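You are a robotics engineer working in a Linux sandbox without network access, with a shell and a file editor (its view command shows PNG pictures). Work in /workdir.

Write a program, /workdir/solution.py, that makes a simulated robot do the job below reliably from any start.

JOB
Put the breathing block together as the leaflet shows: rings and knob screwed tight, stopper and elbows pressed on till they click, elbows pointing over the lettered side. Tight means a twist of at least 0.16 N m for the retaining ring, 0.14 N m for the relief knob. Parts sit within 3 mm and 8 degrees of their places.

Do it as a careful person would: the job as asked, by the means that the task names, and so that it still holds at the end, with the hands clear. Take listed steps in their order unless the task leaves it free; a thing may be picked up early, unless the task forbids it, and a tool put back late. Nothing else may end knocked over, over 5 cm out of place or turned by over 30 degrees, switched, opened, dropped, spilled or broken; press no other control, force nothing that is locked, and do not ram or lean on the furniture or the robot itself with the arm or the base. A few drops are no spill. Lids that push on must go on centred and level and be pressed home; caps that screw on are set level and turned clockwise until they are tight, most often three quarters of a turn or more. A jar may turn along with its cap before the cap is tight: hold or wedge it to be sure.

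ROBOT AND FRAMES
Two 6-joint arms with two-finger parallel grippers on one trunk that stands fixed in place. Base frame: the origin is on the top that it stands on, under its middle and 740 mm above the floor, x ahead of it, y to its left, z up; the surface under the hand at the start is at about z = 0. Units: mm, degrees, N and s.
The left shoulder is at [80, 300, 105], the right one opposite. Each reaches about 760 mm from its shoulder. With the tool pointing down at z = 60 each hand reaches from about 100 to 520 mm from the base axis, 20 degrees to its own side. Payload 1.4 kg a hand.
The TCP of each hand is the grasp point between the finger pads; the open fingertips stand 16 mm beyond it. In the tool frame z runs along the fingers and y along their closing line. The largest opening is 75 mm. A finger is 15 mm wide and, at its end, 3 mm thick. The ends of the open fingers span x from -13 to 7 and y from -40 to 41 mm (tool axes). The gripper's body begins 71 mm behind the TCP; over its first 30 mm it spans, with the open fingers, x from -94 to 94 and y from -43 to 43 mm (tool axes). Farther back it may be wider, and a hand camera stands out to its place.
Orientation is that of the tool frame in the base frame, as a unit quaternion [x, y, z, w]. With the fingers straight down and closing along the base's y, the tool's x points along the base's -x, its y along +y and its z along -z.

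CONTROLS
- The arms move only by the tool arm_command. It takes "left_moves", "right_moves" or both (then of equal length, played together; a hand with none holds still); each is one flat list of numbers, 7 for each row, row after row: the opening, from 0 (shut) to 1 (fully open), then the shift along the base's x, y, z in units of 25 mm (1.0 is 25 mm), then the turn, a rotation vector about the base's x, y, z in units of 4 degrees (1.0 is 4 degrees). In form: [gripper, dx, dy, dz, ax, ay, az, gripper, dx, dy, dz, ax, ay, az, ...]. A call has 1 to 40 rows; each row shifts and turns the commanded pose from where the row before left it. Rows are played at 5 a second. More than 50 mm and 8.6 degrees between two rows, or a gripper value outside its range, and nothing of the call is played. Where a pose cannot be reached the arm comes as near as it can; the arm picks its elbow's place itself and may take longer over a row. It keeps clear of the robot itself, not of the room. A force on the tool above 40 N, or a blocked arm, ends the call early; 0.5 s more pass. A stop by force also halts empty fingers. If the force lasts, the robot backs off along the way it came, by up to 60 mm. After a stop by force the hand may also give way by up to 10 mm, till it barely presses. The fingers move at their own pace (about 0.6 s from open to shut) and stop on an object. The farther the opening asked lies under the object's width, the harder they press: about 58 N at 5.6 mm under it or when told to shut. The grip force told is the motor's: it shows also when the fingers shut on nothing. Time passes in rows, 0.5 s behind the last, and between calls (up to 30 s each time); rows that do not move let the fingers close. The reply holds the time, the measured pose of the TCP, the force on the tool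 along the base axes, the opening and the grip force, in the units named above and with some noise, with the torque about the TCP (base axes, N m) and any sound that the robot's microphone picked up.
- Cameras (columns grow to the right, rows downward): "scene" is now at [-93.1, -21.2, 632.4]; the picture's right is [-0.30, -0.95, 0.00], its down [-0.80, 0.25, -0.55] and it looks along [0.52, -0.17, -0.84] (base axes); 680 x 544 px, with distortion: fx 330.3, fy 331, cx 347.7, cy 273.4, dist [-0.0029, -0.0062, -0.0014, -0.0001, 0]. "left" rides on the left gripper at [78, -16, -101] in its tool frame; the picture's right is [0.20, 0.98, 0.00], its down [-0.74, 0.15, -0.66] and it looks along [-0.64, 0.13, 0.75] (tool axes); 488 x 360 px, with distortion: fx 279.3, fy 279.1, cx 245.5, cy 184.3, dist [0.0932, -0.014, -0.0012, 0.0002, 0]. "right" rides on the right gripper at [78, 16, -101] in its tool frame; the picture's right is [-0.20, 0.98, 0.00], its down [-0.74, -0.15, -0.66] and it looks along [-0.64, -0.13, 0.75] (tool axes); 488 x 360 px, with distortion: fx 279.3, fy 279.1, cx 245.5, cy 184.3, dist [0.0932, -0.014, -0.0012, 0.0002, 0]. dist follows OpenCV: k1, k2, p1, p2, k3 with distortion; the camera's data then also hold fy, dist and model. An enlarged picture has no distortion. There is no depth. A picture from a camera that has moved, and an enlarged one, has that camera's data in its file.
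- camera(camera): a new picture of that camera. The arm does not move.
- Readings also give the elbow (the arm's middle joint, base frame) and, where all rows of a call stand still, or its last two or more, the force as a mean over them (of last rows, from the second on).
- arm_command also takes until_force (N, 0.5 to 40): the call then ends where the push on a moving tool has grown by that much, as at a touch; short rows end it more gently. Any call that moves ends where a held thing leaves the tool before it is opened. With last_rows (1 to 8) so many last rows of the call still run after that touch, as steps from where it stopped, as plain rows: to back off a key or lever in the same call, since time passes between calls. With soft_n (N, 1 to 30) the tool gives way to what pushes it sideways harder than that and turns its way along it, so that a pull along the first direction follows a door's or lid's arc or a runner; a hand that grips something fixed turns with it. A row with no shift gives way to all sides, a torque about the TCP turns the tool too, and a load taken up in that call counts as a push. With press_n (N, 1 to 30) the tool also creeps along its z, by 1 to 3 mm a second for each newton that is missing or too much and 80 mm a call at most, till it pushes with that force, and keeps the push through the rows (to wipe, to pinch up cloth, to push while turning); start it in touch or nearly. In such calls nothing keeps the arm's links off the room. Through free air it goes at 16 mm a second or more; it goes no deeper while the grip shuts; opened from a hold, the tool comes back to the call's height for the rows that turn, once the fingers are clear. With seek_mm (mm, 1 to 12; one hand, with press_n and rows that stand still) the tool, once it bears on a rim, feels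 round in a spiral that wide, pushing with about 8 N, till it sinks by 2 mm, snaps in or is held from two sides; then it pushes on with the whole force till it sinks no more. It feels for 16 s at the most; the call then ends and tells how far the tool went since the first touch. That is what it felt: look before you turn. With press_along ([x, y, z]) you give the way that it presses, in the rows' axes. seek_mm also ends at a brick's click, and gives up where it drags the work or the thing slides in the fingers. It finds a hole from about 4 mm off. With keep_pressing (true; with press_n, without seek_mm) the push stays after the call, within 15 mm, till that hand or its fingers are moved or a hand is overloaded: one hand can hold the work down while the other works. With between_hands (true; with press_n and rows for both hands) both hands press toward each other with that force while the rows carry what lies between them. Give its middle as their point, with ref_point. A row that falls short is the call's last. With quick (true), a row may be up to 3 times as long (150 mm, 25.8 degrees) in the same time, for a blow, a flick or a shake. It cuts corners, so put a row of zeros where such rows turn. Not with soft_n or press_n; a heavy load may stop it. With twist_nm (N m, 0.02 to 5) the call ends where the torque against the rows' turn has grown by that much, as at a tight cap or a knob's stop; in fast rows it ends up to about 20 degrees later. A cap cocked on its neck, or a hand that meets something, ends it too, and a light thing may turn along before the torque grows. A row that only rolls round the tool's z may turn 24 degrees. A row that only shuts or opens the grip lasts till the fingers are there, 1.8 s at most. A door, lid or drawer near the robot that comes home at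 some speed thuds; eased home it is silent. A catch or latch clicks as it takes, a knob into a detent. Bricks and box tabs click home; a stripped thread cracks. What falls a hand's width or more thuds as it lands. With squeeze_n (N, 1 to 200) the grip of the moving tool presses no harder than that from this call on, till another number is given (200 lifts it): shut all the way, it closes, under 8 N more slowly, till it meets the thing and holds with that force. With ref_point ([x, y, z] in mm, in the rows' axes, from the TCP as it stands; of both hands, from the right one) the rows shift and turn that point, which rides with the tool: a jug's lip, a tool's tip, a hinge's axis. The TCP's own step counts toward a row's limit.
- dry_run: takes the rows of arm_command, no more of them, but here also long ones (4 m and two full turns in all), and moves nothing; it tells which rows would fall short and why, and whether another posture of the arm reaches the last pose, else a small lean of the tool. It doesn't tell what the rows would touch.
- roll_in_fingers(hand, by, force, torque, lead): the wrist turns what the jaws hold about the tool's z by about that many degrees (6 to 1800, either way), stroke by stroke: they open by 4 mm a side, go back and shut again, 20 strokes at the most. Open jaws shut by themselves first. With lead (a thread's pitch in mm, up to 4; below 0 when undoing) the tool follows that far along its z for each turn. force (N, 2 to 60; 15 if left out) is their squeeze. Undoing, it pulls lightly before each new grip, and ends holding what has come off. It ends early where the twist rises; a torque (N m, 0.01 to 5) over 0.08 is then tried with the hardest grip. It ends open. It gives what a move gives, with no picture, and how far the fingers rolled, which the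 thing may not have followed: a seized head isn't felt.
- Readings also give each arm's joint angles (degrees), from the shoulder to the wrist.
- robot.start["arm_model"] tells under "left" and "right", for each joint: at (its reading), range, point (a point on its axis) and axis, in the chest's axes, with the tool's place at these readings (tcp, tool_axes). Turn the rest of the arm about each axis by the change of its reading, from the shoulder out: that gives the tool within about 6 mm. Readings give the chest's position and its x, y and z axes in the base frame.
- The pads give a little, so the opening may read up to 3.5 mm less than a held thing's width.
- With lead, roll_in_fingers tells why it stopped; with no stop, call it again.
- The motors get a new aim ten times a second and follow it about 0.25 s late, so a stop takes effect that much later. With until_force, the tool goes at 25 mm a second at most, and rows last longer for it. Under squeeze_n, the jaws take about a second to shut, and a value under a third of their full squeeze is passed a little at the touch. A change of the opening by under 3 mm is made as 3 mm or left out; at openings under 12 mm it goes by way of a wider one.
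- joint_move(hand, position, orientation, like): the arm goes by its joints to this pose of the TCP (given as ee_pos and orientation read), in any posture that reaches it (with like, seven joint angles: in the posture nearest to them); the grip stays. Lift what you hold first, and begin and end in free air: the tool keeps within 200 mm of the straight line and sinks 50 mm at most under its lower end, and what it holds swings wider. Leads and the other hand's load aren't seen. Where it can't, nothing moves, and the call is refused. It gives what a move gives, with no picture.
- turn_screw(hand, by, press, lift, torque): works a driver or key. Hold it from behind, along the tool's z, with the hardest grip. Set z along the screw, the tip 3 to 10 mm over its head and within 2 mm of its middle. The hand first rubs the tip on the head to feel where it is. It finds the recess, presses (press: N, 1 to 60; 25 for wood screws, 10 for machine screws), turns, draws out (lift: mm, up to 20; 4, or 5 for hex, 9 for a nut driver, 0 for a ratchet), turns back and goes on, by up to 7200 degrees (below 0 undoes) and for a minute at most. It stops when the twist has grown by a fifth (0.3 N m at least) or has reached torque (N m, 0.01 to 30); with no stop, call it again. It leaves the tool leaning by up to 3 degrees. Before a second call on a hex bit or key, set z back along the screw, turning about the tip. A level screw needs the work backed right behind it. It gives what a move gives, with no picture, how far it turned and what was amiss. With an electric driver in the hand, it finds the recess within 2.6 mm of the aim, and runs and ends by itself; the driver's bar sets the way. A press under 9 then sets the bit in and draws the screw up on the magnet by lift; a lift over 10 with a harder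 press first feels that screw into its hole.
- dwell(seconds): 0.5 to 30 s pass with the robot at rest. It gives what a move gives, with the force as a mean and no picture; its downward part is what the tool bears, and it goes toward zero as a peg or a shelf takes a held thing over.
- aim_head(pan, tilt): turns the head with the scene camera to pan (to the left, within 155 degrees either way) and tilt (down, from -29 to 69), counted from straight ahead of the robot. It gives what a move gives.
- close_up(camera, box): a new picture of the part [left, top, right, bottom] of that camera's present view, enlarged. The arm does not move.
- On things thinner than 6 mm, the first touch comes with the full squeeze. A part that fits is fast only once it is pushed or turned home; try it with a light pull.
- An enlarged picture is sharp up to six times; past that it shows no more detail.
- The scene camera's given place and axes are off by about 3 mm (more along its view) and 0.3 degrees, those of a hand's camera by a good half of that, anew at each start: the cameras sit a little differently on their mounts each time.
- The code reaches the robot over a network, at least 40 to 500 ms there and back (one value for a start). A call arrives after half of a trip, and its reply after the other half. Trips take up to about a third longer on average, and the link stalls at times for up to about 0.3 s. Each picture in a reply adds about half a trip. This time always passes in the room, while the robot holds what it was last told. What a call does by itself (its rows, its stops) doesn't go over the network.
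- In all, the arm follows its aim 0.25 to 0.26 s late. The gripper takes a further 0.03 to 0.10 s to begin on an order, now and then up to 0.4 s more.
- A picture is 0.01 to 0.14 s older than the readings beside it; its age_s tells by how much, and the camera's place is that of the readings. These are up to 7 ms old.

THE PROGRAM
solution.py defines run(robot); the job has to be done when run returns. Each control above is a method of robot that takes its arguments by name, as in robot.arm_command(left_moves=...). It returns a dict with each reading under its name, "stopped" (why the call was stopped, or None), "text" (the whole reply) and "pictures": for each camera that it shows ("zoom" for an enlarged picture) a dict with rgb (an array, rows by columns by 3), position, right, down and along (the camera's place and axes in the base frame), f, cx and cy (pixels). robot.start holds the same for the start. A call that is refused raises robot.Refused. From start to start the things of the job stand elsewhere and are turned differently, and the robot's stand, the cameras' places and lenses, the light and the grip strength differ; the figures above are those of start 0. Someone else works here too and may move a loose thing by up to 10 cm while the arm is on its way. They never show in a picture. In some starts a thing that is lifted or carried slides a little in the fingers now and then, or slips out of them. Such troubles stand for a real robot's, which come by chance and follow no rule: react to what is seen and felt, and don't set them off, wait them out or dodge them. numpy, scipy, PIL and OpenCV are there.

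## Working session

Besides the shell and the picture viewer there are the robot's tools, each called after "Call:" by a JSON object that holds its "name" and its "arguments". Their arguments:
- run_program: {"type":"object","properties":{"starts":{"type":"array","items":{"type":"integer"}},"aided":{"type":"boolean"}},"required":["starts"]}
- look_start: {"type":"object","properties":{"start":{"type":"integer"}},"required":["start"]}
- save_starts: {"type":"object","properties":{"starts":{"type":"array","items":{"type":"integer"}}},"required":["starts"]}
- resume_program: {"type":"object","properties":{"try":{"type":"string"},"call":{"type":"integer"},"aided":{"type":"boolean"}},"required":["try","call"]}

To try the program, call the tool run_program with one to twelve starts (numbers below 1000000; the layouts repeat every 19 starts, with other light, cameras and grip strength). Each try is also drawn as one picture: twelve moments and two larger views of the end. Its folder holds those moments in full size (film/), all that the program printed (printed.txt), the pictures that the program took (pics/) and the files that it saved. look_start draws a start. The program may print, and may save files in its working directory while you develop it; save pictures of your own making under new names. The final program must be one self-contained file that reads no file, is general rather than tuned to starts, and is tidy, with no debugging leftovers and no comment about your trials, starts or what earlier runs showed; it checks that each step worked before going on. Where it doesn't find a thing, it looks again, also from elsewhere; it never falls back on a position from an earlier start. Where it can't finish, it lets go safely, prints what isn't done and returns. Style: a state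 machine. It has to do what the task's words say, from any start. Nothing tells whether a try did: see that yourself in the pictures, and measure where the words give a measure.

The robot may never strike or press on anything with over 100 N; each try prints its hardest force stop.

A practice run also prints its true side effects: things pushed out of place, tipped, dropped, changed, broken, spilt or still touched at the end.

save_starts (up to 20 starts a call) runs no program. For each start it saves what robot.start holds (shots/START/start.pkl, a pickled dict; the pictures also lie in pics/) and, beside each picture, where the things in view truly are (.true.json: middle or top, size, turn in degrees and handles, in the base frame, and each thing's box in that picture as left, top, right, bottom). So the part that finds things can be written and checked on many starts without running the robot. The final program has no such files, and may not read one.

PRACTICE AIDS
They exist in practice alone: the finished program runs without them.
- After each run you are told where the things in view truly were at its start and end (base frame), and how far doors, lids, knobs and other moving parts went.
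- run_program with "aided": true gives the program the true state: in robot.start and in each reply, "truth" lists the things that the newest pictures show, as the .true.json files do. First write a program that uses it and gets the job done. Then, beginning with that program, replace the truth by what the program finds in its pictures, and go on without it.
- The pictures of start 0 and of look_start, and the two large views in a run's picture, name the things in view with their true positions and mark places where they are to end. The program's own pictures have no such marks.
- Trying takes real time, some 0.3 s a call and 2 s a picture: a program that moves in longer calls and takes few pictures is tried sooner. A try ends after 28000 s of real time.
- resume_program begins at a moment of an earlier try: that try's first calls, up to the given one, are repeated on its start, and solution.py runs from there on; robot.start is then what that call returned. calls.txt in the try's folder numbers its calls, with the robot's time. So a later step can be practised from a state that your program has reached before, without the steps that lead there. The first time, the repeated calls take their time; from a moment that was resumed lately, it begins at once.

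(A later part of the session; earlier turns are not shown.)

Call:
{"name": "run_program", "arguments": {"starts": [133,134,135,136,137,138,139,140]}}

```text
start 133: the program ran to its end; ended at 1247 s after 755 calls; force stops 0; side effects: none; picture: runs/034_start133/film.png
truly, at the start (base frame, mm): breathing block middle [303.0, -230.0, 31.0], turned -180.0 degrees; valve seat middle [411.0, -41.0, 29.0], turned -40.0 degrees; valve disc middle [357.0, 151.0, 14.0], turned 49.0 degrees; valve dome middle [337.0, -43.0, 27.0], turned -77.0 degrees; flow sensor middle [364.0, 98.0, 22.0], turned -33.0 degrees; valve seat middle [360.0, -423.0, 29.0], turned -172.0 degrees; valve disc middle [498.0, -481.0, 14.0], turned -149.0 degrees; valve dome middle [424.0, -426.0, 27.0], turned -89.0 degrees; flow sensor middle [371.0, -599.0, 22.0], turned 115.0 degrees; relief poppet middle [451.0, 105.0, 16.0], turned 177.0 degrees; relief spring middle [247.0, 112.0, 23.0], turned -146.0 degrees; retaining ring middle [319.0, 40.0, 16.0], turned -77.0 degrees; hose elbow middle [302.0, 115.0, 27.0], turned -77.0 degrees; retaining ring middle [375.0, -506.0, 16.0], turned -2.0 degrees; hose elbow middle [429.0, -580.0, 27.0], turned 121.0 degrees; relief knob middle [513.0, -418.0, 24.0], turned -24.0 degrees
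truly, at the end (base frame, mm): breathing block middle [303.0, -230.0, 31.0], turned -180.0 degrees; valve seat middle [385.0, -261.0, 61.0], turned -70.0 degrees; valve disc middle [384.0, -261.0, 72.0], turned -43.0 degrees; valve dome middle [385.0, -260.0, 69.0], turned -127.0 degrees; valve seat middle [302.0, -260.0, 61.0], turned -153.0 degrees; valve disc middle [302.0, -261.0, 72.0], turned -135.0 degrees; valve dome middle [303.0, -260.0, 69.0], turned -59.0 degrees; flow sensor middle [303.0, -188.0, 54.0], turned 143.0 degrees; retaining ring middle [385.0, -260.0, 55.0], turned -61.0 degrees; hose elbow middle [385.0, -177.0, 59.0], turned 180.0 degrees; retaining ring middle [303.0, -260.0, 55.0], turned 148.0 degrees; hose elbow middle [303.0, -178.0, 59.0], turned 180.0 degrees; relief knob middle [221.0, -260.0, 66.0], turned -95.0 degrees; port stopper middle [221.0, -188.0, 52.0], turned -175.0 degrees
The valve seat is on the EXP valve port.
The valve seat is on the INSP valve port.
The valve disc is on the EXP valve port.
The valve disc is on the INSP valve port.
The valve dome is on the EXP valve port.
The valve dome is on the INSP valve port.
The retaining ring reads 0.62 N m after 1088 degrees.
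The retaining ring is on the EXP valve port.
The retaining ring reads 0.55 N m after 1088 degrees.
The retaining ring is on the INSP valve port.
The relief poppet is on the relief port.
The relief spring is on the relief port.
The relief knob reads 0.53 N m after 1175 degrees.
The relief knob is on the relief port.
The flow sensor is on the EXP port.
The flow sensor is on the INSP port.
The hose elbow is on the EXP port.
The hose elbow is on the INSP port.
The port stopper is on the oxygen port.
The breathing block is put together.

start 134: the program ran to its end; ended at 3366 s after 812 calls; force stops 0; side effects: block seat right on the floor; picture: runs/034_start134/film.png
truly, at the start (base frame, mm): breathing block middle [294.0, -121.0, 31.0], turned 6.0 degrees; valve seat middle [228.0, 61.0, 29.0], turned -74.0 degrees; valve disc middle [287.0, 76.0, 14.0], turned 30.0 degrees; valve dome middle [328.0, 281.0, 27.0], turned 67.0 degrees; flow sensor middle [173.0, 243.0, 22.0], turned -39.0 degrees; valve seat middle [300.0, -343.0, 29.0], turned -90.0 degrees; valve disc middle [323.0, -452.0, 14.0], turned -169.0 degrees; valve dome middle [376.0, -343.0, 27.0], turned -90.0 degrees; flow sensor middle [441.0, -513.0, 22.0], turned 175.0 degrees; relief poppet middle [350.0, 59.0, 24.0], turned -85.0 degrees; relief spring middle [350.0, 101.0, 23.0], turned -75.0 degrees; retaining ring middle [312.0, 149.0, 16.0], turned -156.0 degrees; hose elbow middle [263.0, 226.0, 27.0], turned -70.0 degrees; retaining ring middle [378.0, -428.0, 16.0], turned -90.0 degrees; hose elbow middle [380.0, -505.0, 27.0], turned -90.0 degrees; relief knob middle [454.0, -350.0, 24.0], turned -90.0 degrees
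truly, at the end (base frame, mm): breathing block middle [294.0, -121.0, 31.0], turned 6.0 degrees; valve seat middle [210.0, -100.0, 61.0], turned 142.0 degrees; valve disc middle [287.0, 76.0, 14.0], turned 30.0 degrees; valve dome middle [328.0, 281.0, 27.0], turned 67.0 degrees; flow sensor middle [173.0, 243.0, 22.0], turned -39.0 degrees; valve seat middle [146.0, -1455.0, -719.0], turned 149.0 degrees; valve disc middle [323.0, -452.0, 14.0], turned -169.0 degrees; valve dome middle [376.0, -343.0, 27.0], turned -90.0 degrees; flow sensor middle [441.0, -513.0, 22.0], turned 175.0 degrees; relief poppet middle [350.0, 59.0, 24.0], turned -85.0 degrees; relief spring middle [350.0, 101.0, 23.0], turned -75.0 degrees; retaining ring middle [312.0, 149.0, 16.0], turned -156.0 degrees; hose elbow middle [263.0, 226.0, 27.0], turned -70.0 degrees; retaining ring middle [378.0, -428.0, 16.0], turned -90.0 degrees; hose elbow middle [380.0, -505.0, 27.0], turned -90.0 degrees; relief knob middle [454.0, -350.0, 24.0], turned -90.0 degrees
The valve seat is on the INSP valve port.
The valve seat is on the EXP valve port.
APPROACH: the valve seat is not where it was
APPROACH: the valve seat is not where it was
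The valve seat is on the EXP valve port.
APPROACH: the valve seat is not where it was
The valve seat is on the EXP valve port.
APPROACH: the valve seat is not where it was
The valve seat is on the EXP valve port.
APPROACH: the valve seat is not where it was
APPROACH: the valve seat is not where it was
The valve seat is put down for a new grip.
The valve seat is on the EXP valve port.
APPROACH: the valve seat is not where it was
The valve seat is on the EXP valve port.
APPROACH: the valve seat is not where it was
The valve seat is on the INSP valve port.
CHOOSE: no valve seat is to be seen
Not done: the valve seat on the INSP valve port.
Not done: the valve seat on the EXP valve port.
Not done: the valve disc on the INSP valve port.
Not done: the valve disc on the EXP valve port.
Not done: the valve dome on the INSP valve port.
Not done: the valve dome on the EXP valve port.
Not done: the retaining ring on the INSP valve port.
Not done: the retaining ring on the EXP valve port.
Not done: the relief poppet on the relief port.
Not done: the relief spring on the relief port.
Not done: the relief knob on the relief port.
Not done: the flow sensor on the INSP port.
Not done: the flow sensor on the EXP port.
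Not done: the hose elbow on the INSP port.
Not done: the hose elbow on the EXP port.
Not done: the port stopper on the oxygen port.

start 135: the program ran to its end; ended at 1696 s after 878 calls; force stops 0; side effects: none; picture: runs/034_start135/film.png
truly, at the start (base frame, mm): breathing block middle [352.0, -95.0, 31.0], turned 139.0 degrees; valve seat middle [285.0, 139.0, 29.0], turned 172.0 degrees; valve disc middle [420.0, 327.0, 14.0], turned -82.0 degrees; valve dome middle [403.0, 105.0, 27.0], turned -50.0 degrees; flow sensor middle [294.0, 194.0, 22.0], turned -33.0 degrees; valve seat middle [291.0, -328.0, 29.0], turned -84.0 degrees; valve disc middle [314.0, -461.0, 14.0], turned -144.0 degrees; valve dome middle [357.0, -312.0, 27.0], turned 95.0 degrees; relief poppet middle [435.0, 268.0, 24.0], turned -108.0 degrees; relief spring middle [347.0, 95.0, 23.0], turned -65.0 degrees; retaining ring middle [358.0, 205.0, 16.0], turned 39.0 degrees; hose elbow middle [313.0, 307.0, 27.0], turned -7.0 degrees; retaining ring middle [377.0, -405.0, 16.0], turned -84.0 degrees; hose elbow middle [458.0, -477.0, 27.0], turned 175.0 degrees; relief knob middle [445.0, -346.0, 24.0], turned 155.0 degrees; port stopper middle [455.0, -402.0, 19.0], turned -84.0 degrees
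truly, at the end (base frame, mm): breathing block middle [352.0, -95.0, 31.0], turned 139.0 degrees; valve seat middle [332.0, -117.0, 61.0], turned 159.0 degrees; valve disc middle [332.0, -117.0, 72.0], turned 130.0 degrees; valve dome middle [332.0, -118.0, 69.0], turned -89.0 degrees; flow sensor middle [380.0, -63.0, 54.0], turned -57.0 degrees; valve seat middle [394.0, -172.0, 61.0], turned -65.0 degrees; valve disc middle [393.0, -172.0, 72.0], turned -116.0 degrees; valve dome middle [394.0, -172.0, 69.0], turned 124.0 degrees; retaining ring middle [332.0, -118.0, 55.0], turned 21.0 degrees; hose elbow middle [448.0, -109.0, 59.0], turned 139.0 degrees; retaining ring middle [394.0, -172.0, 55.0], turned 71.0 degrees; hose elbow middle [387.0, -55.0, 59.0], turned 138.0 degrees; relief knob middle [270.0, -64.0, 66.0], turned -96.0 degrees; port stopper middle [317.0, -10.0, 52.0], turned -35.0 degrees
The valve seat is on the INSP valve port.
The valve seat is on the EXP valve port.
The valve disc is on the INSP valve port.
The valve disc is on the EXP valve port.
The valve dome is on the INSP valve port.
The valve dome is on the EXP valve port.
The retaining ring reads 0.90 N m after 1088 degrees.
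The retaining ring is on the INSP valve port.
The retaining ring reads 0.92 N m after 1131 degrees.
The retaining ring is on the EXP valve port.
The relief poppet is on the relief port.
The relief spring is on the relief port.
The relief knob reads 0.56 N m after 1166 degrees.
The relief knob is on the relief port.
The flow sensor is on the EXP port.
The flow sensor is on the INSP port.
CARRY: stopped in row 12 (left hand): the held thing left the tool; the commanded pose is now the measured one
The hose elbow is put down for a new grip.
The hose elbow is on the EXP port.
The hose elbow is put down for a new grip.
The hose elbow is put down for a new grip.
The hose elbow is on the INSP port.
The port stopper is on the oxygen port.
The breathing block is put together.

start 136: the program ran to its end; ended at 1735 s after 989 calls; force stops 0; side effects: none; picture: runs/034_start136/film.png
truly, at the start (base frame, mm): breathing block middle [404.0, -125.0, 31.0], turned -153.0 degrees; valve seat middle [191.0, 2.0, 29.0], turned -57.0 degrees; valve disc middle [295.0, 167.0, 14.0], turned 68.0 degrees; valve dome middle [281.0, 28.0, 27.0], turned -38.0 degrees; flow sensor middle [212.0, 231.0, 22.0], turned 118.0 degrees; valve seat middle [488.0, -360.0, 29.0], turned -56.0 degrees; valve disc middle [683.0, -332.0, 14.0], turned -3.0 degrees; valve dome middle [551.0, -317.0, 27.0], turned -56.0 degrees; flow sensor middle [553.0, -437.0, 22.0], turned 116.0 degrees; relief poppet middle [233.0, 189.0, 24.0], turned 67.0 degrees; relief spring middle [266.0, 127.0, 23.0], turned 84.0 degrees; retaining ring middle [195.0, 102.0, 16.0], turned -142.0 degrees; hose elbow middle [146.0, 190.0, 27.0], turned -143.0 degrees; retaining ring middle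 [615.0, -377.0, 16.0], turned -135.0 degrees; hose elbow middle [634.0, -481.0, 27.0], turned 65.0 degrees; relief knob middle [609.0, -285.0, 24.0], turned 8.0 degrees
truly, at the end (base frame, mm): breathing block middle [404.0, -125.0, 31.0], turned -153.0 degrees; valve seat middle [418.0, -152.0, 61.0], turned -30.0 degrees; valve disc middle [418.0, -152.0, 72.0], turned 55.0 degrees; valve dome middle [418.0, -152.0, 69.0], turned -61.0 degrees; valve seat middle [492.0, -115.0, 61.0], turned -39.0 degrees; valve disc middle [492.0, -116.0, 72.0], turned 4.0 degrees; valve dome middle [491.0, -115.0, 69.0], turned -25.0 degrees; retaining ring middle [418.0, -152.0, 55.0], turned -50.0 degrees; hose elbow middle [454.0, -41.0, 59.0], turned -153.0 degrees; retaining ring middle [491.0, -115.0, 55.0], turned -61.0 degrees; hose elbow middle [381.0, -78.0, 59.0], turned -154.0 degrees; relief knob middle [345.0, -189.0, 66.0], turned 106.0 degrees; port stopper middle [312.0, -125.0, 52.0], turned 26.0 degrees
The valve seat is on the INSP valve port.
The valve seat is on the EXP valve port.
The valve disc is on the EXP valve port.
The valve disc is on the INSP valve port.
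The valve dome is on the EXP valve port.
The valve dome is on the INSP valve port.
The retaining ring reads 0.75 N m after 1142 degrees.
The retaining ring is on the EXP valve port.
The retaining ring reads 0.54 N m after 1097 degrees.
The retaining ring is on the INSP valve port.
The relief poppet is on the relief port.
The relief spring is on the relief port.
The relief knob reads 0.53 N m after 1091 degrees.
The relief knob is on the relief port.
The flow sensor is on the INSP port.
The flow sensor is on the EXP port.
The hose elbow is on the EXP port.
The hose elbow is put down for a new grip.
CARRY: stopped in row 10 (left hand): the held thing left the tool; the commanded pose is now the measured one
The hose elbow is put down for a new grip.
CARRY: stopped in row 5 (left hand): the held thing left the tool; the commanded pose is now the measured one
The hose elbow is put down for a new grip.
The hose elbow is put down for a new grip.
Lifting to try again: the hose elbow stands 15 mm high.
The hose elbow is on the INSP port.
The port stopper is put down for a new grip.
APPROACH: the port stopper is not where it was
The port stopper is on the oxygen port.
The breathing block is put together.

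start 137: the program ran to its end; ended at 1379 s after 776 calls; force stops 0; side effects: none; picture: runs/034_start137/film.png
truly, at the start (base frame, mm): breathing block middle [314.0, -6.0, 31.0], turned -6.0 degrees; valve seat middle [279.0, 212.0, 29.0], turned -92.0 degrees; valve disc middle [453.0, 282.0, 14.0], turned 74.0 degrees; valve dome middle [295.0, 398.0, 27.0], turned 120.0 degrees; flow sensor middle [330.0, 123.0, 8.0], turned -12.0 degrees; valve seat middle [269.0, -248.0, 29.0], turned -91.0 degrees; valve disc middle [286.0, -340.0, 14.0], turned -68.0 degrees; valve dome middle [350.0, -222.0, 27.0], turned -113.0 degrees; flow sensor middle [287.0, -385.0, 22.0], turned -92.0 degrees; relief poppet middle [406.0, 200.0, 24.0], turned -91.0 degrees; relief spring middle [443.0, 326.0, 23.0], turned -29.0 degrees; retaining ring middle [360.0, 271.0, 16.0], turned 103.0 degrees; hose elbow middle [435.0, 388.0, 27.0], turned 113.0 degrees; retaining ring middle [345.0, -335.0, 16.0], turned -91.0 degrees; hose elbow middle [332.0, -442.0, 27.0], turned -38.0 degrees; relief knob middle [436.0, -250.0, 24.0], turned -128.0 degrees
truly, at the end (base frame, mm): breathing block middle [314.0, -6.0, 31.0], turned -6.0 degrees; valve seat middle [235.0, 32.0, 61.0], turned -88.0 degrees; valve disc middle [235.0, 33.0, 72.0], turned 47.0 degrees; valve dome middle [235.0, 32.0, 69.0], turned 63.0 degrees; flow sensor middle [228.0, -40.0, 54.0], turned -8.0 degrees; valve seat middle [317.0, 23.0, 61.0], turned -58.0 degrees; valve disc middle [317.0, 22.0, 72.0], turned -25.0 degrees; valve dome middle [317.0, 23.0, 69.0], turned -69.0 degrees; retaining ring middle [236.0, 32.0, 55.0], turned 145.0 degrees; hose elbow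 middle [308.0, -59.0, 59.0], turned -6.0 degrees; retaining ring middle [317.0, 23.0, 55.0], turned 83.0 degrees; hose elbow middle [227.0, -50.0, 59.0], turned -7.0 degrees; relief knob middle [399.0, 15.0, 66.0], turned -74.0 degrees; port stopper middle [391.0, -57.0, 52.0], turned -54.0 degrees
The valve seat is on the EXP valve port.
The valve seat is on the INSP valve port.
The valve disc is on the EXP valve port.
The valve disc is on the INSP valve port.
The valve dome is on the INSP valve port.
The valve dome is on the EXP valve port.
The retaining ring reads 0.65 N m after 1088 degrees.
The retaining ring is on the INSP valve port.
The retaining ring reads 0.86 N m after 1091 degrees.
The retaining ring is on the EXP valve port.
The relief poppet is on the relief port.
The relief spring is on the relief port.
The relief knob reads 0.55 N m after 1163 degrees.
The relief knob is on the relief port.
The flow sensor is on the EXP port.
The flow sensor is put down for a new grip.
The flow sensor is on the INSP port.
The hose elbow is on the EXP port.
The hose elbow is on the INSP port.
The port stopper is on the oxygen port.
The breathing block is put together.

start 138: the program ran to its end; ended at 1471 s after 809 calls; force stops 0; side effects: none; picture: runs/034_start138/film.png
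truly, at the start (base frame, mm): breathing block middle [305.0, 20.0, 31.0], turned -179.0 degrees; valve seat middle [354.0, 193.0, 29.0], turned -45.0 degrees; valve disc middle [325.0, 346.0, 14.0], turned -104.0 degrees; valve dome middle [462.0, 198.0, 27.0], turned -124.0 degrees; flow sensor middle [344.0, 467.0, 8.0], turned -11.0 degrees; valve seat middle [253.0, -287.0, 29.0], turned -101.0 degrees; valve disc middle [298.0, -354.0, 14.0], turned 108.0 degrees; valve dome middle [349.0, -214.0, 27.0], turned 178.0 degrees; flow sensor middle [256.0, -243.0, 22.0], turned 10.0 degrees; relief poppet middle [497.0, 374.0, 24.0], turned 7.0 degrees; relief spring middle [487.0, 334.0, 23.0], turned 72.0 degrees; retaining ring middle [387.0, 303.0, 16.0], turned -96.0 degrees; hose elbow middle [397.0, 380.0, 27.0], turned -96.0 degrees; retaining ring middle [322.0, -294.0, 16.0], turned -100.0 degrees; hose elbow middle [412.0, -398.0, 27.0], turned 102.0 degrees; relief knob middle [410.0, -232.0, 24.0], turned -100.0 degrees
truly, at the end (base frame, mm): breathing block middle [304.0, 20.0, 31.0], turned -179.0 degrees; valve seat middle [304.0, -11.0, 61.0], turned -75.0 degrees; valve disc middle [387.0, -8.0, 72.0], turned -161.0 degrees; valve dome middle [387.0, -9.0, 69.0], turned -153.0 degrees; valve seat middle [387.0, -9.0, 61.0], turned -110.0 degrees; valve disc middle [305.0, -11.0, 72.0], turned 178.0 degrees; valve dome middle [305.0, -11.0, 69.0], turned -132.0 degrees; flow sensor middle [304.0, 62.0, 54.0], turned 89.0 degrees; retaining ring middle [387.0, -9.0, 55.0], turned -90.0 degrees; hose elbow middle [386.0, 74.0, 59.0], turned -179.0 degrees; retaining ring middle [305.0, -10.0, 55.0], turned 50.0 degrees; hose elbow middle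 [304.0, 72.0, 59.0], turned -179.0 degrees; relief knob middle [223.0, -11.0, 66.0], turned -34.0 degrees; port stopper middle [222.0, 61.0, 52.0], turned 127.0 degrees
The valve seat is on the EXP valve port.
The valve seat is on the INSP valve port.
The valve disc is on the EXP valve port.
The valve disc is on the INSP valve port.
The valve dome is on the EXP valve port.
The valve dome is on the INSP valve port.
The retaining ring reads 0.84 N m after 1082 degrees.
The retaining ring is on the EXP valve port.
APPROACH: the retaining ring is not where it was
Lifting to try again: the retaining ring stands 11 mm high.
The retaining ring reads 0.72 N m after 1109 degrees.
The retaining ring is on the INSP valve port.
The relief poppet is on the relief port.
The relief spring is on the relief port.
The relief knob reads 0.55 N m after 1169 degrees.
The relief knob is on the relief port.
Lifting to try again: the flow sensor is not in line with its port.
The flow sensor is on the EXP port.
The flow sensor is put down for a new grip.
The flow sensor is on the INSP port.
The hose elbow is on the INSP port.
The hose elbow is on the EXP port.
The port stopper is on the oxygen port.
The breathing block is put together.

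start 139: the program ran to its end; ended at 1326 s after 784 calls; force stops 0; side effects: none; picture: runs/034_start139/film.png
truly, at the start (base frame, mm): breathing block middle [292.0, -134.0, 31.0], turned 24.0 degrees; valve seat middle [275.0, 109.0, 29.0], turned -108.0 degrees; valve disc middle [298.0, 154.0, 14.0], turned 164.0 degrees; valve dome middle [360.0, 54.0, 27.0], turned -3.0 degrees; flow sensor middle [309.0, 220.0, 22.0], turned -23.0 degrees; valve seat middle [199.0, -329.0, 29.0], turned -108.0 degrees; valve dome middle [305.0, -539.0, 27.0], turned -110.0 degrees; relief poppet middle [433.0, 129.0, 24.0], turned 115.0 degrees; relief spring middle [450.0, 212.0, 23.0], turned 9.0 degrees; retaining ring middle [367.0, 155.0, 16.0], turned 152.0 degrees; hose elbow middle [349.0, 280.0, 27.0], turned 58.0 degrees; hose elbow middle [199.0, -536.0, 27.0], turned -10.0 degrees; relief knob middle [278.0, -367.0, 24.0], turned 143.0 degrees; port stopper middle [379.0, -360.0, 19.0], turned 159.0 degrees; block valve tray middle [372.0, 161.0, 7.0], turned -108.0 degrees; breathing block leaflet middle [561.0, -171.0, 133.0], turned -101.0 degrees
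truly, at the end (base frame, mm): breathing block middle [292.0, -134.0, 31.0], turned 24.0 degrees; valve seat middle [279.0, -106.0, 61.0], turned -95.0 degrees; valve disc middle [279.0, -106.0, 72.0], turned 108.0 degrees; valve dome middle [280.0, -106.0, 69.0], turned -9.0 degrees; valve seat middle [205.0, -138.0, 61.0], turned -114.0 degrees; valve disc middle [205.0, -139.0, 72.0], turned 56.0 degrees; valve dome middle [205.0, -139.0, 69.0], turned -6.0 degrees; retaining ring middle [280.0, -106.0, 55.0], turned -156.0 degrees; hose elbow middle [313.0, -182.0, 59.0], turned 24.0 degrees; retaining ring middle [205.0, -139.0, 55.0], turned 55.0 degrees; hose elbow middle [238.0, -215.0, 59.0], turned 24.0 degrees; relief knob middle [355.0, -73.0, 66.0], turned -132.0 degrees; port stopper middle [384.0, -139.0, 52.0], turned -117.0 degrees
The valve seat is on the EXP valve port.
The valve seat is on the INSP valve port.
The valve disc is on the INSP valve port.
The valve disc is on the EXP valve port.
The valve dome is on the INSP valve port.
The valve dome is on the EXP valve port.
The retaining ring reads 0.51 N m after 1091 degrees.
The retaining ring is on the INSP valve port.
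The retaining ring reads 0.75 N m after 1088 degrees.
The retaining ring is on the EXP valve port.
The relief poppet is on the relief port.
The relief spring is on the relief port.
The relief knob reads 0.55 N m after 1166 degrees.
The relief knob is on the relief port.
The flow sensor is on the INSP port.
CARRY: the flow sensor can't be mounted in this grip
The flow sensor is put down for a new grip.
The flow sensor is on the EXP port.
The hose elbow is on the INSP port.
The hose elbow is on the EXP port.
The port stopper is on the oxygen port.
The breathing block is put together.

start 140: the program ran to its end; ended at 1434 s after 795 calls; force stops 0; side effects: none; picture: runs/034_start140/film.png
truly, at the start (base frame, mm): breathing block middle [320.0, -245.0, 31.0], turned 173.0 degrees; valve seat middle [256.0, 0.0, 29.0], turned 59.0 degrees; valve disc middle [430.0, 91.0, 14.0], turned -11.0 degrees; valve dome middle [404.0, -68.0, 27.0], turned 161.0 degrees; flow sensor middle [278.0, 134.0, 22.0], turned -98.0 degrees; valve seat middle [254.0, -452.0, 29.0], turned -57.0 degrees; valve disc middle [251.0, -534.0, 14.0], turned 113.0 degrees; valve dome middle [316.0, -483.0, 27.0], turned -176.0 degrees; flow sensor middle [370.0, -576.0, 22.0], turned 127.0 degrees; relief poppet middle [414.0, -8.0, 24.0], turned 173.0 degrees; relief spring middle [353.0, -59.0, 23.0], turned 138.0 degrees; retaining ring middle [344.0, 47.0, 16.0], turned -98.0 degrees; hose elbow middle [356.0, 124.0, 27.0], turned -98.0 degrees; retaining ring middle [308.0, -558.0, 16.0], turned -95.0 degrees; hose elbow middle [322.0, -663.0, 27.0], turned 74.0 degrees; relief knob middle [396.0, -501.0, 24.0], turned -6.0 degrees
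truly, at the end (base frame, mm): breathing block middle [320.0, -245.0, 31.0], turned 173.0 degrees; valve seat middle [316.0, -275.0, 61.0], turned 33.0 degrees; valve disc middle [398.0, -285.0, 72.0], turned -60.0 degrees; valve dome middle [398.0, -286.0, 69.0], turned 138.0 degrees; valve seat middle [398.0, -285.0, 61.0], turned -13.0 degrees; valve disc middle [316.0, -275.0, 72.0], turned 134.0 degrees; valve dome middle [316.0, -275.0, 69.0], turned -134.0 degrees; retaining ring middle [398.0, -285.0, 55.0], turned -103.0 degrees; hose elbow middle [327.0, -192.0, 59.0], turned 173.0 degrees; retaining ring middle [316.0, -274.0, 55.0], turned 23.0 degrees; hose elbow middle [408.0, -203.0, 59.0], turned 173.0 degrees; relief knob middle [235.0, -264.0, 66.0], turned 17.0 degrees; port stopper middle [244.0, -193.0, 52.0], turned -82.0 degrees
Lifting to try again: the valve seat is not in line with its port.
The valve seat is on the EXP valve port.
The valve seat is on the INSP valve port.
The valve disc is on the EXP valve port.
The valve disc is on the INSP valve port.
The valve dome is on the EXP valve port.
The valve dome is on the INSP valve port.
The retaining ring reads 0.52 N m after 1094 degrees.
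The retaining ring is on the EXP valve port.
The retaining ring reads 0.77 N m after 1109 degrees.
The retaining ring is on the INSP valve port.
The relief poppet is on the relief port.
APPROACH: the relief spring is not where it was
The relief spring is on the relief port.
The relief knob reads 0.55 N m after 1164 degrees.
The relief knob is on the relief port.
The flow sensor is on the EXP port.
The flow sensor is on the INSP port.
The hose elbow is on the INSP port.
The hose elbow is on the EXP port.
Lifting to try again: the port stopper stands 8 mm high.
The port stopper is on the oxygen port.
The breathing block is put together.
```

```bash
cd /workdir; ls runs/034_start134; ls runs/034_start134/pics | wc -l; cut -c1-150 runs/034_start134/calls.txt | sed -n 1,220p
```

```text
calls.txt
film
film.png
pics
printed.txt
solution.py
774
1 7.6 s arm_command
2 8.7 s joint_move
3 16.6 s arm_command
4 17.7 s joint_move
5 18.0 s camera
6 19.8 s aim_head
7 20.2 s camera
8 26.6 s close_up
9 27.2 s close_up
10 27.9 s close_up
11 67.2 s arm_command
12 68.5 s arm_command
13 69.0 s camera
14 69.7 s camera
15 71.9 s arm_command
16 72.4 s camera
17 75.3 s arm_command
18 75.7 s camera
19 78.1 s arm_command
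20 78.5 s camera
21 81.0 s arm_command
22 81.4 s camera
23 83.7 s arm_command
24 84.1 s camera
25 95.0 s arm_command
26 98.1 s arm_command
27 99.4 s joint_move
28 99.8 s camera
29 100.5 s close_up
30 101.2 s close_up
31 101.8 s close_up
32 141.0 s arm_command
33 145.0 s arm_command
34 145.4 s camera
35 146.1 s camera
36 148.8 s arm_command
37 149.2 s camera
38 152.5 s arm_command
39 152.9 s camera
40 156.2 s arm_command
41 156.7 s camera
42 160.3 s arm_command
43 160.7 s camera
44 163.4 s arm_command
45 164.0 s camera
46 173.9 s arm_command
47 175.0 s joint_move
48 175.4 s camera
49 176.0 s close_up
50 176.7 s close_up
51 177.4 s close_up
52 215.2 s arm_command
53 215.6 s close_up
54 217.5 s arm_command
55 217.9 s close_up
56 219.7 s arm_command
57 221.6 s arm_command
58 222.9 s arm_command
59 224.9 s arm_command
60 227.3 s arm_command
61 227.7 s close_up
62 232.4 s arm_command
63 232.8 s camera
64 233.5 s close_up
65 235.4 s arm_command
66 235.8 s close_up
67 236.6 s camera
68 238.2 s arm_command
69 238.6 s close_up
70 239.5 s camera
71 241.7 s arm_command
72 243.7 s arm_command
73 245.6 s arm_command
74 247.1 s arm_command
75 249.2 s arm_command
76 249.6 s camera
77 250.3 s close_up
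78 259.2 s arm_command
79 260.4 s joint_move
80 260.8 s camera
81 261.5 s close_up
82 262.2 s close_up
83 262.9 s close_up
84 293.5 s close_up
85 305.9 s arm_command
86 306.3 s close_up
87 308.1 s arm_command
88 308.5 s close_up
89 310.3 s arm_command
90 312.2 s arm_command
91 313.5 s arm_command
92 315.4 s arm_command
93 317.7 s arm_command
94 318.1 s close_up
95 321.8 s arm_command
96 322.1 s camera
97 322.8 s close_up
98 324.8 s arm_command
99 326.1 s arm_command
100 326.5 s close_up
101 327.4 s camera
102 329.0 s arm_command
103 329.4 s close_up
104 330.3 s camera
105 332.4 s arm_command
106 334.4 s arm_command
107 336.3 s arm_command
108 337.8 s arm_command
109 339.9 s arm_command
110 340.4 s camera
111 341.0 s close_up
112 350.1 s arm_command
113 351.9 s arm_command
114 353.0 s joint_move
115 353.4 s camera
116 354.1 s close_up
117 354.8 s close_up
118 355.4 s close_up
119 394.6 s arm_command
120 397.5 s arm_command
121 397.9 s close_up
122 399.2 s close_up
123 405.9 s arm_command
124 414.8 s arm_command
125 417.5 s arm_command
126 418.8 s joint_move
127 419.2 s camera
128 419.9 s close_up
129 420.5 s close_up
130 421.2 s close_up
131 460.2 s arm_command
132 462.9 s arm_command
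133 463.3 s close_up
134 498.0 s arm_command
135 498.4 s close_up
136 511.2 s arm_command
137 514.0 s arm_command
138 515.1 s joint_move
139 524.1 s arm_command
140 527.8 s arm_command
141 528.2 s close_up
142 536.0 s arm_command
143 536.5 s close_up
144 549.6 s arm_command
145 552.6 s arm_command
146 553.8 s joint_move
147 562.8 s arm_command
148 565.9 s arm_command
149 566.3 s close_up
150 574.2 s arm_command
151 574.7 s close_up
152 587.3 s arm_command
153 588.8 s arm_command
154 589.9 s joint_move
155 599.2 s arm_command
156 602.9 s arm_command
157 603.3 s close_up
158 611.0 s arm_command
159 611.4 s close_up
160 623.9 s arm_command
161 627.4 s arm_command
162 628.5 s joint_move
163 636.8 s arm_command
164 637.2 s close_up
165 648.4 s arm_command
166 648.9 s close_up
167 660.9 s arm_command
168 663.3 s arm_command
169 664.4 s joint_move
170 672.4 s arm_command
171 672.8 s close_up
172 680.6 s arm_command
173 681.0 s close_up
174 691.6 s arm_command
175 692.7 s joint_move
176 699.2 s arm_command
177 699.6 s close_up
178 706.8 s arm_command
179 707.2 s close_up
180 718.3 s arm_command
181 719.4 s joint_move
182 743.2 s arm_command
183 746.1 s arm_command
184 746.5 s close_up
185 749.0 s arm_command
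186 749.4 s close_up
187 751.9 s arm_command
188 760.9 s arm_command
189 763.8 s arm_command
190 764.9 s joint_move
191 765.2 s camera
192 765.9 s close_up
193 766.7 s close_up
194 767.3 s close_up
195 768.1 s close_up
196 769.0 s close_up
197 769.7 s close_up
198 808.7 s arm_command
199 811.1 s arm_command
200 812.6 s arm_command
201 814.0 s arm_command
202 817.9 s arm_command
203 820.2 s arm_command
204 821.6 s arm_command
205 823.3 s arm_command
206 832.0 s arm_command
207 833.1 s joint_move
208 833.5 s camera
209 834.2 s close_up
210 834.9 s close_up
211 835.6 s close_up
212 836.2 s close_up
213 837.1 s close_up
214 837.8 s close_up
215 876.3 s arm_command
216 876.8 s close_up
217 878.5 s arm_command
218 878.9 s close_up
219 880.6 s arm_command
220 882.5 s arm_command
```

View /workdir/runs/034_start134/film.png

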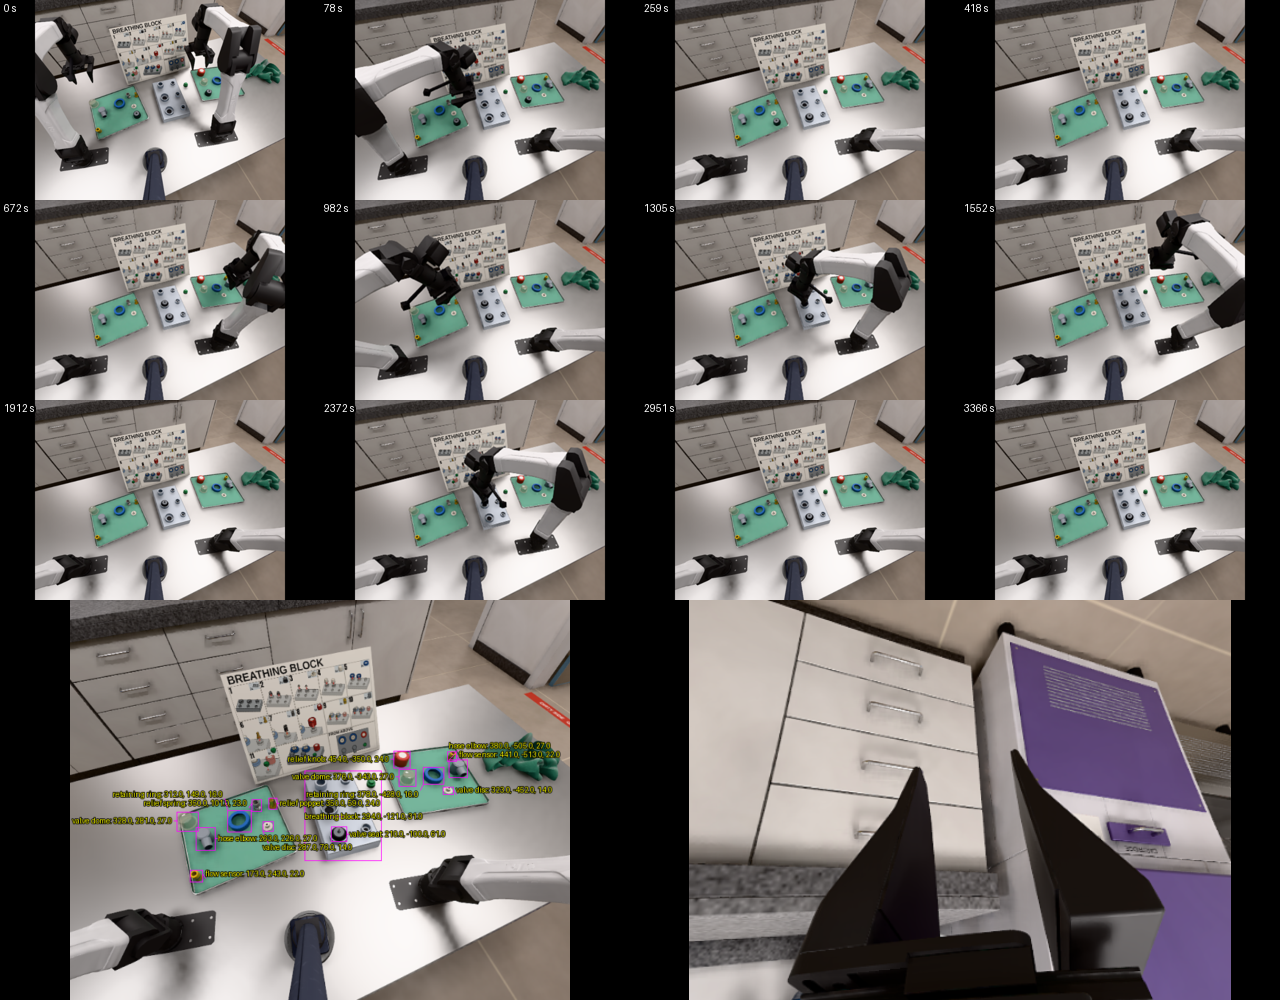

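```bash
cd /workdir; ls runs/034_start134/pics/*.png | sed -n 28,72p | xargs -n1 basename | tr '\n' ' '; cat dev/mont.py; head -c 600 runs/034_start134/pics/045*.json
```

```text
061_zoom.png 062_zoom.png 063_zoom.png 066_zoom.png 068_zoom.png 075_zoom.png 077_right.png 078_zoom.png 080_zoom.png 081_right.png 083_zoom.png 084_right.png 091_right.png 092_zoom.png 096_scene.png 097_zoom.png 098_zoom.png 099_zoom.png 100_zoom.png 103_zoom.png 105_zoom.png 112_zoom.png 114_left.png 115_zoom.png 118_zoom.png 119_left.png 122_zoom.png 123_left.png 129_left.png 130_zoom.png 135_scene.png 136_zoom.png 137_zoom.png 138_zoom.png 142_zoom.png 143_zoom.png 149_scene.png 150_zoom.png 151_zoom.png 152_zoom.png 156_zoom.png 159_zoom.png 166_zoom.png 168_zoom.png 175_zoom.png import sys,cv2,numpy as np,os
def mont(ims,cols,out,labels=None,size=None):
    ims=[cv2.imread(i) if isinstance(i,str) else i for i in ims]
    H,W=size or ims[0].shape[:2]
    g=[]
    for k,i in enumerate(ims):
        s=min(H/i.shape[0],W/i.shape[1]); j=cv2.resize(i,None,fx=s,fy=s,interpolation=cv2.INTER_AREA if s<1 else cv2.INTER_CUBIC) if s!=1 else i
        c=np.zeros((H,W,3),np.uint8); c[:j.shape[0],:j.shape[1]]=j[:H,:W]
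        if labels: cv2.putText(c,str(labels[k]),(4,16),0,0.5,(0,0,255),1,cv2.LINE_AA)
        g.append(c)
    while len(g)%cols: g.append(np.zeros((H,W,3),np.uint8))
    cv2.imwrite(out,np.vstack([np.hstack(g[k:k+cols]) for k in range(0,len(g),cols)]))
if __name__=='__main__':
    f=sys.argv[3:]; mont(f,int(sys.argv[2]),sys.argv[1],[os.path.basename(x) for x in f])head: cannot open 'runs/034_start134/pics/045*.json' for reading: No such file or directory
```

```bash
cd /workdir/runs/034_start134/pics; python3 /workdir/dev/mont.py /workdir/tmp/m.png 4 075_zoom.png 077_right.png 078_zoom.png 083_zoom.png 084_right.png 091_right.png 092_zoom.png 097_zoom.png 100_zoom.png 103_zoom.png 114_left.png 123_left.png 129_left.png 130_zoom.png 136_zoom.png 142_zoom.png
```

```text
(no output)
```

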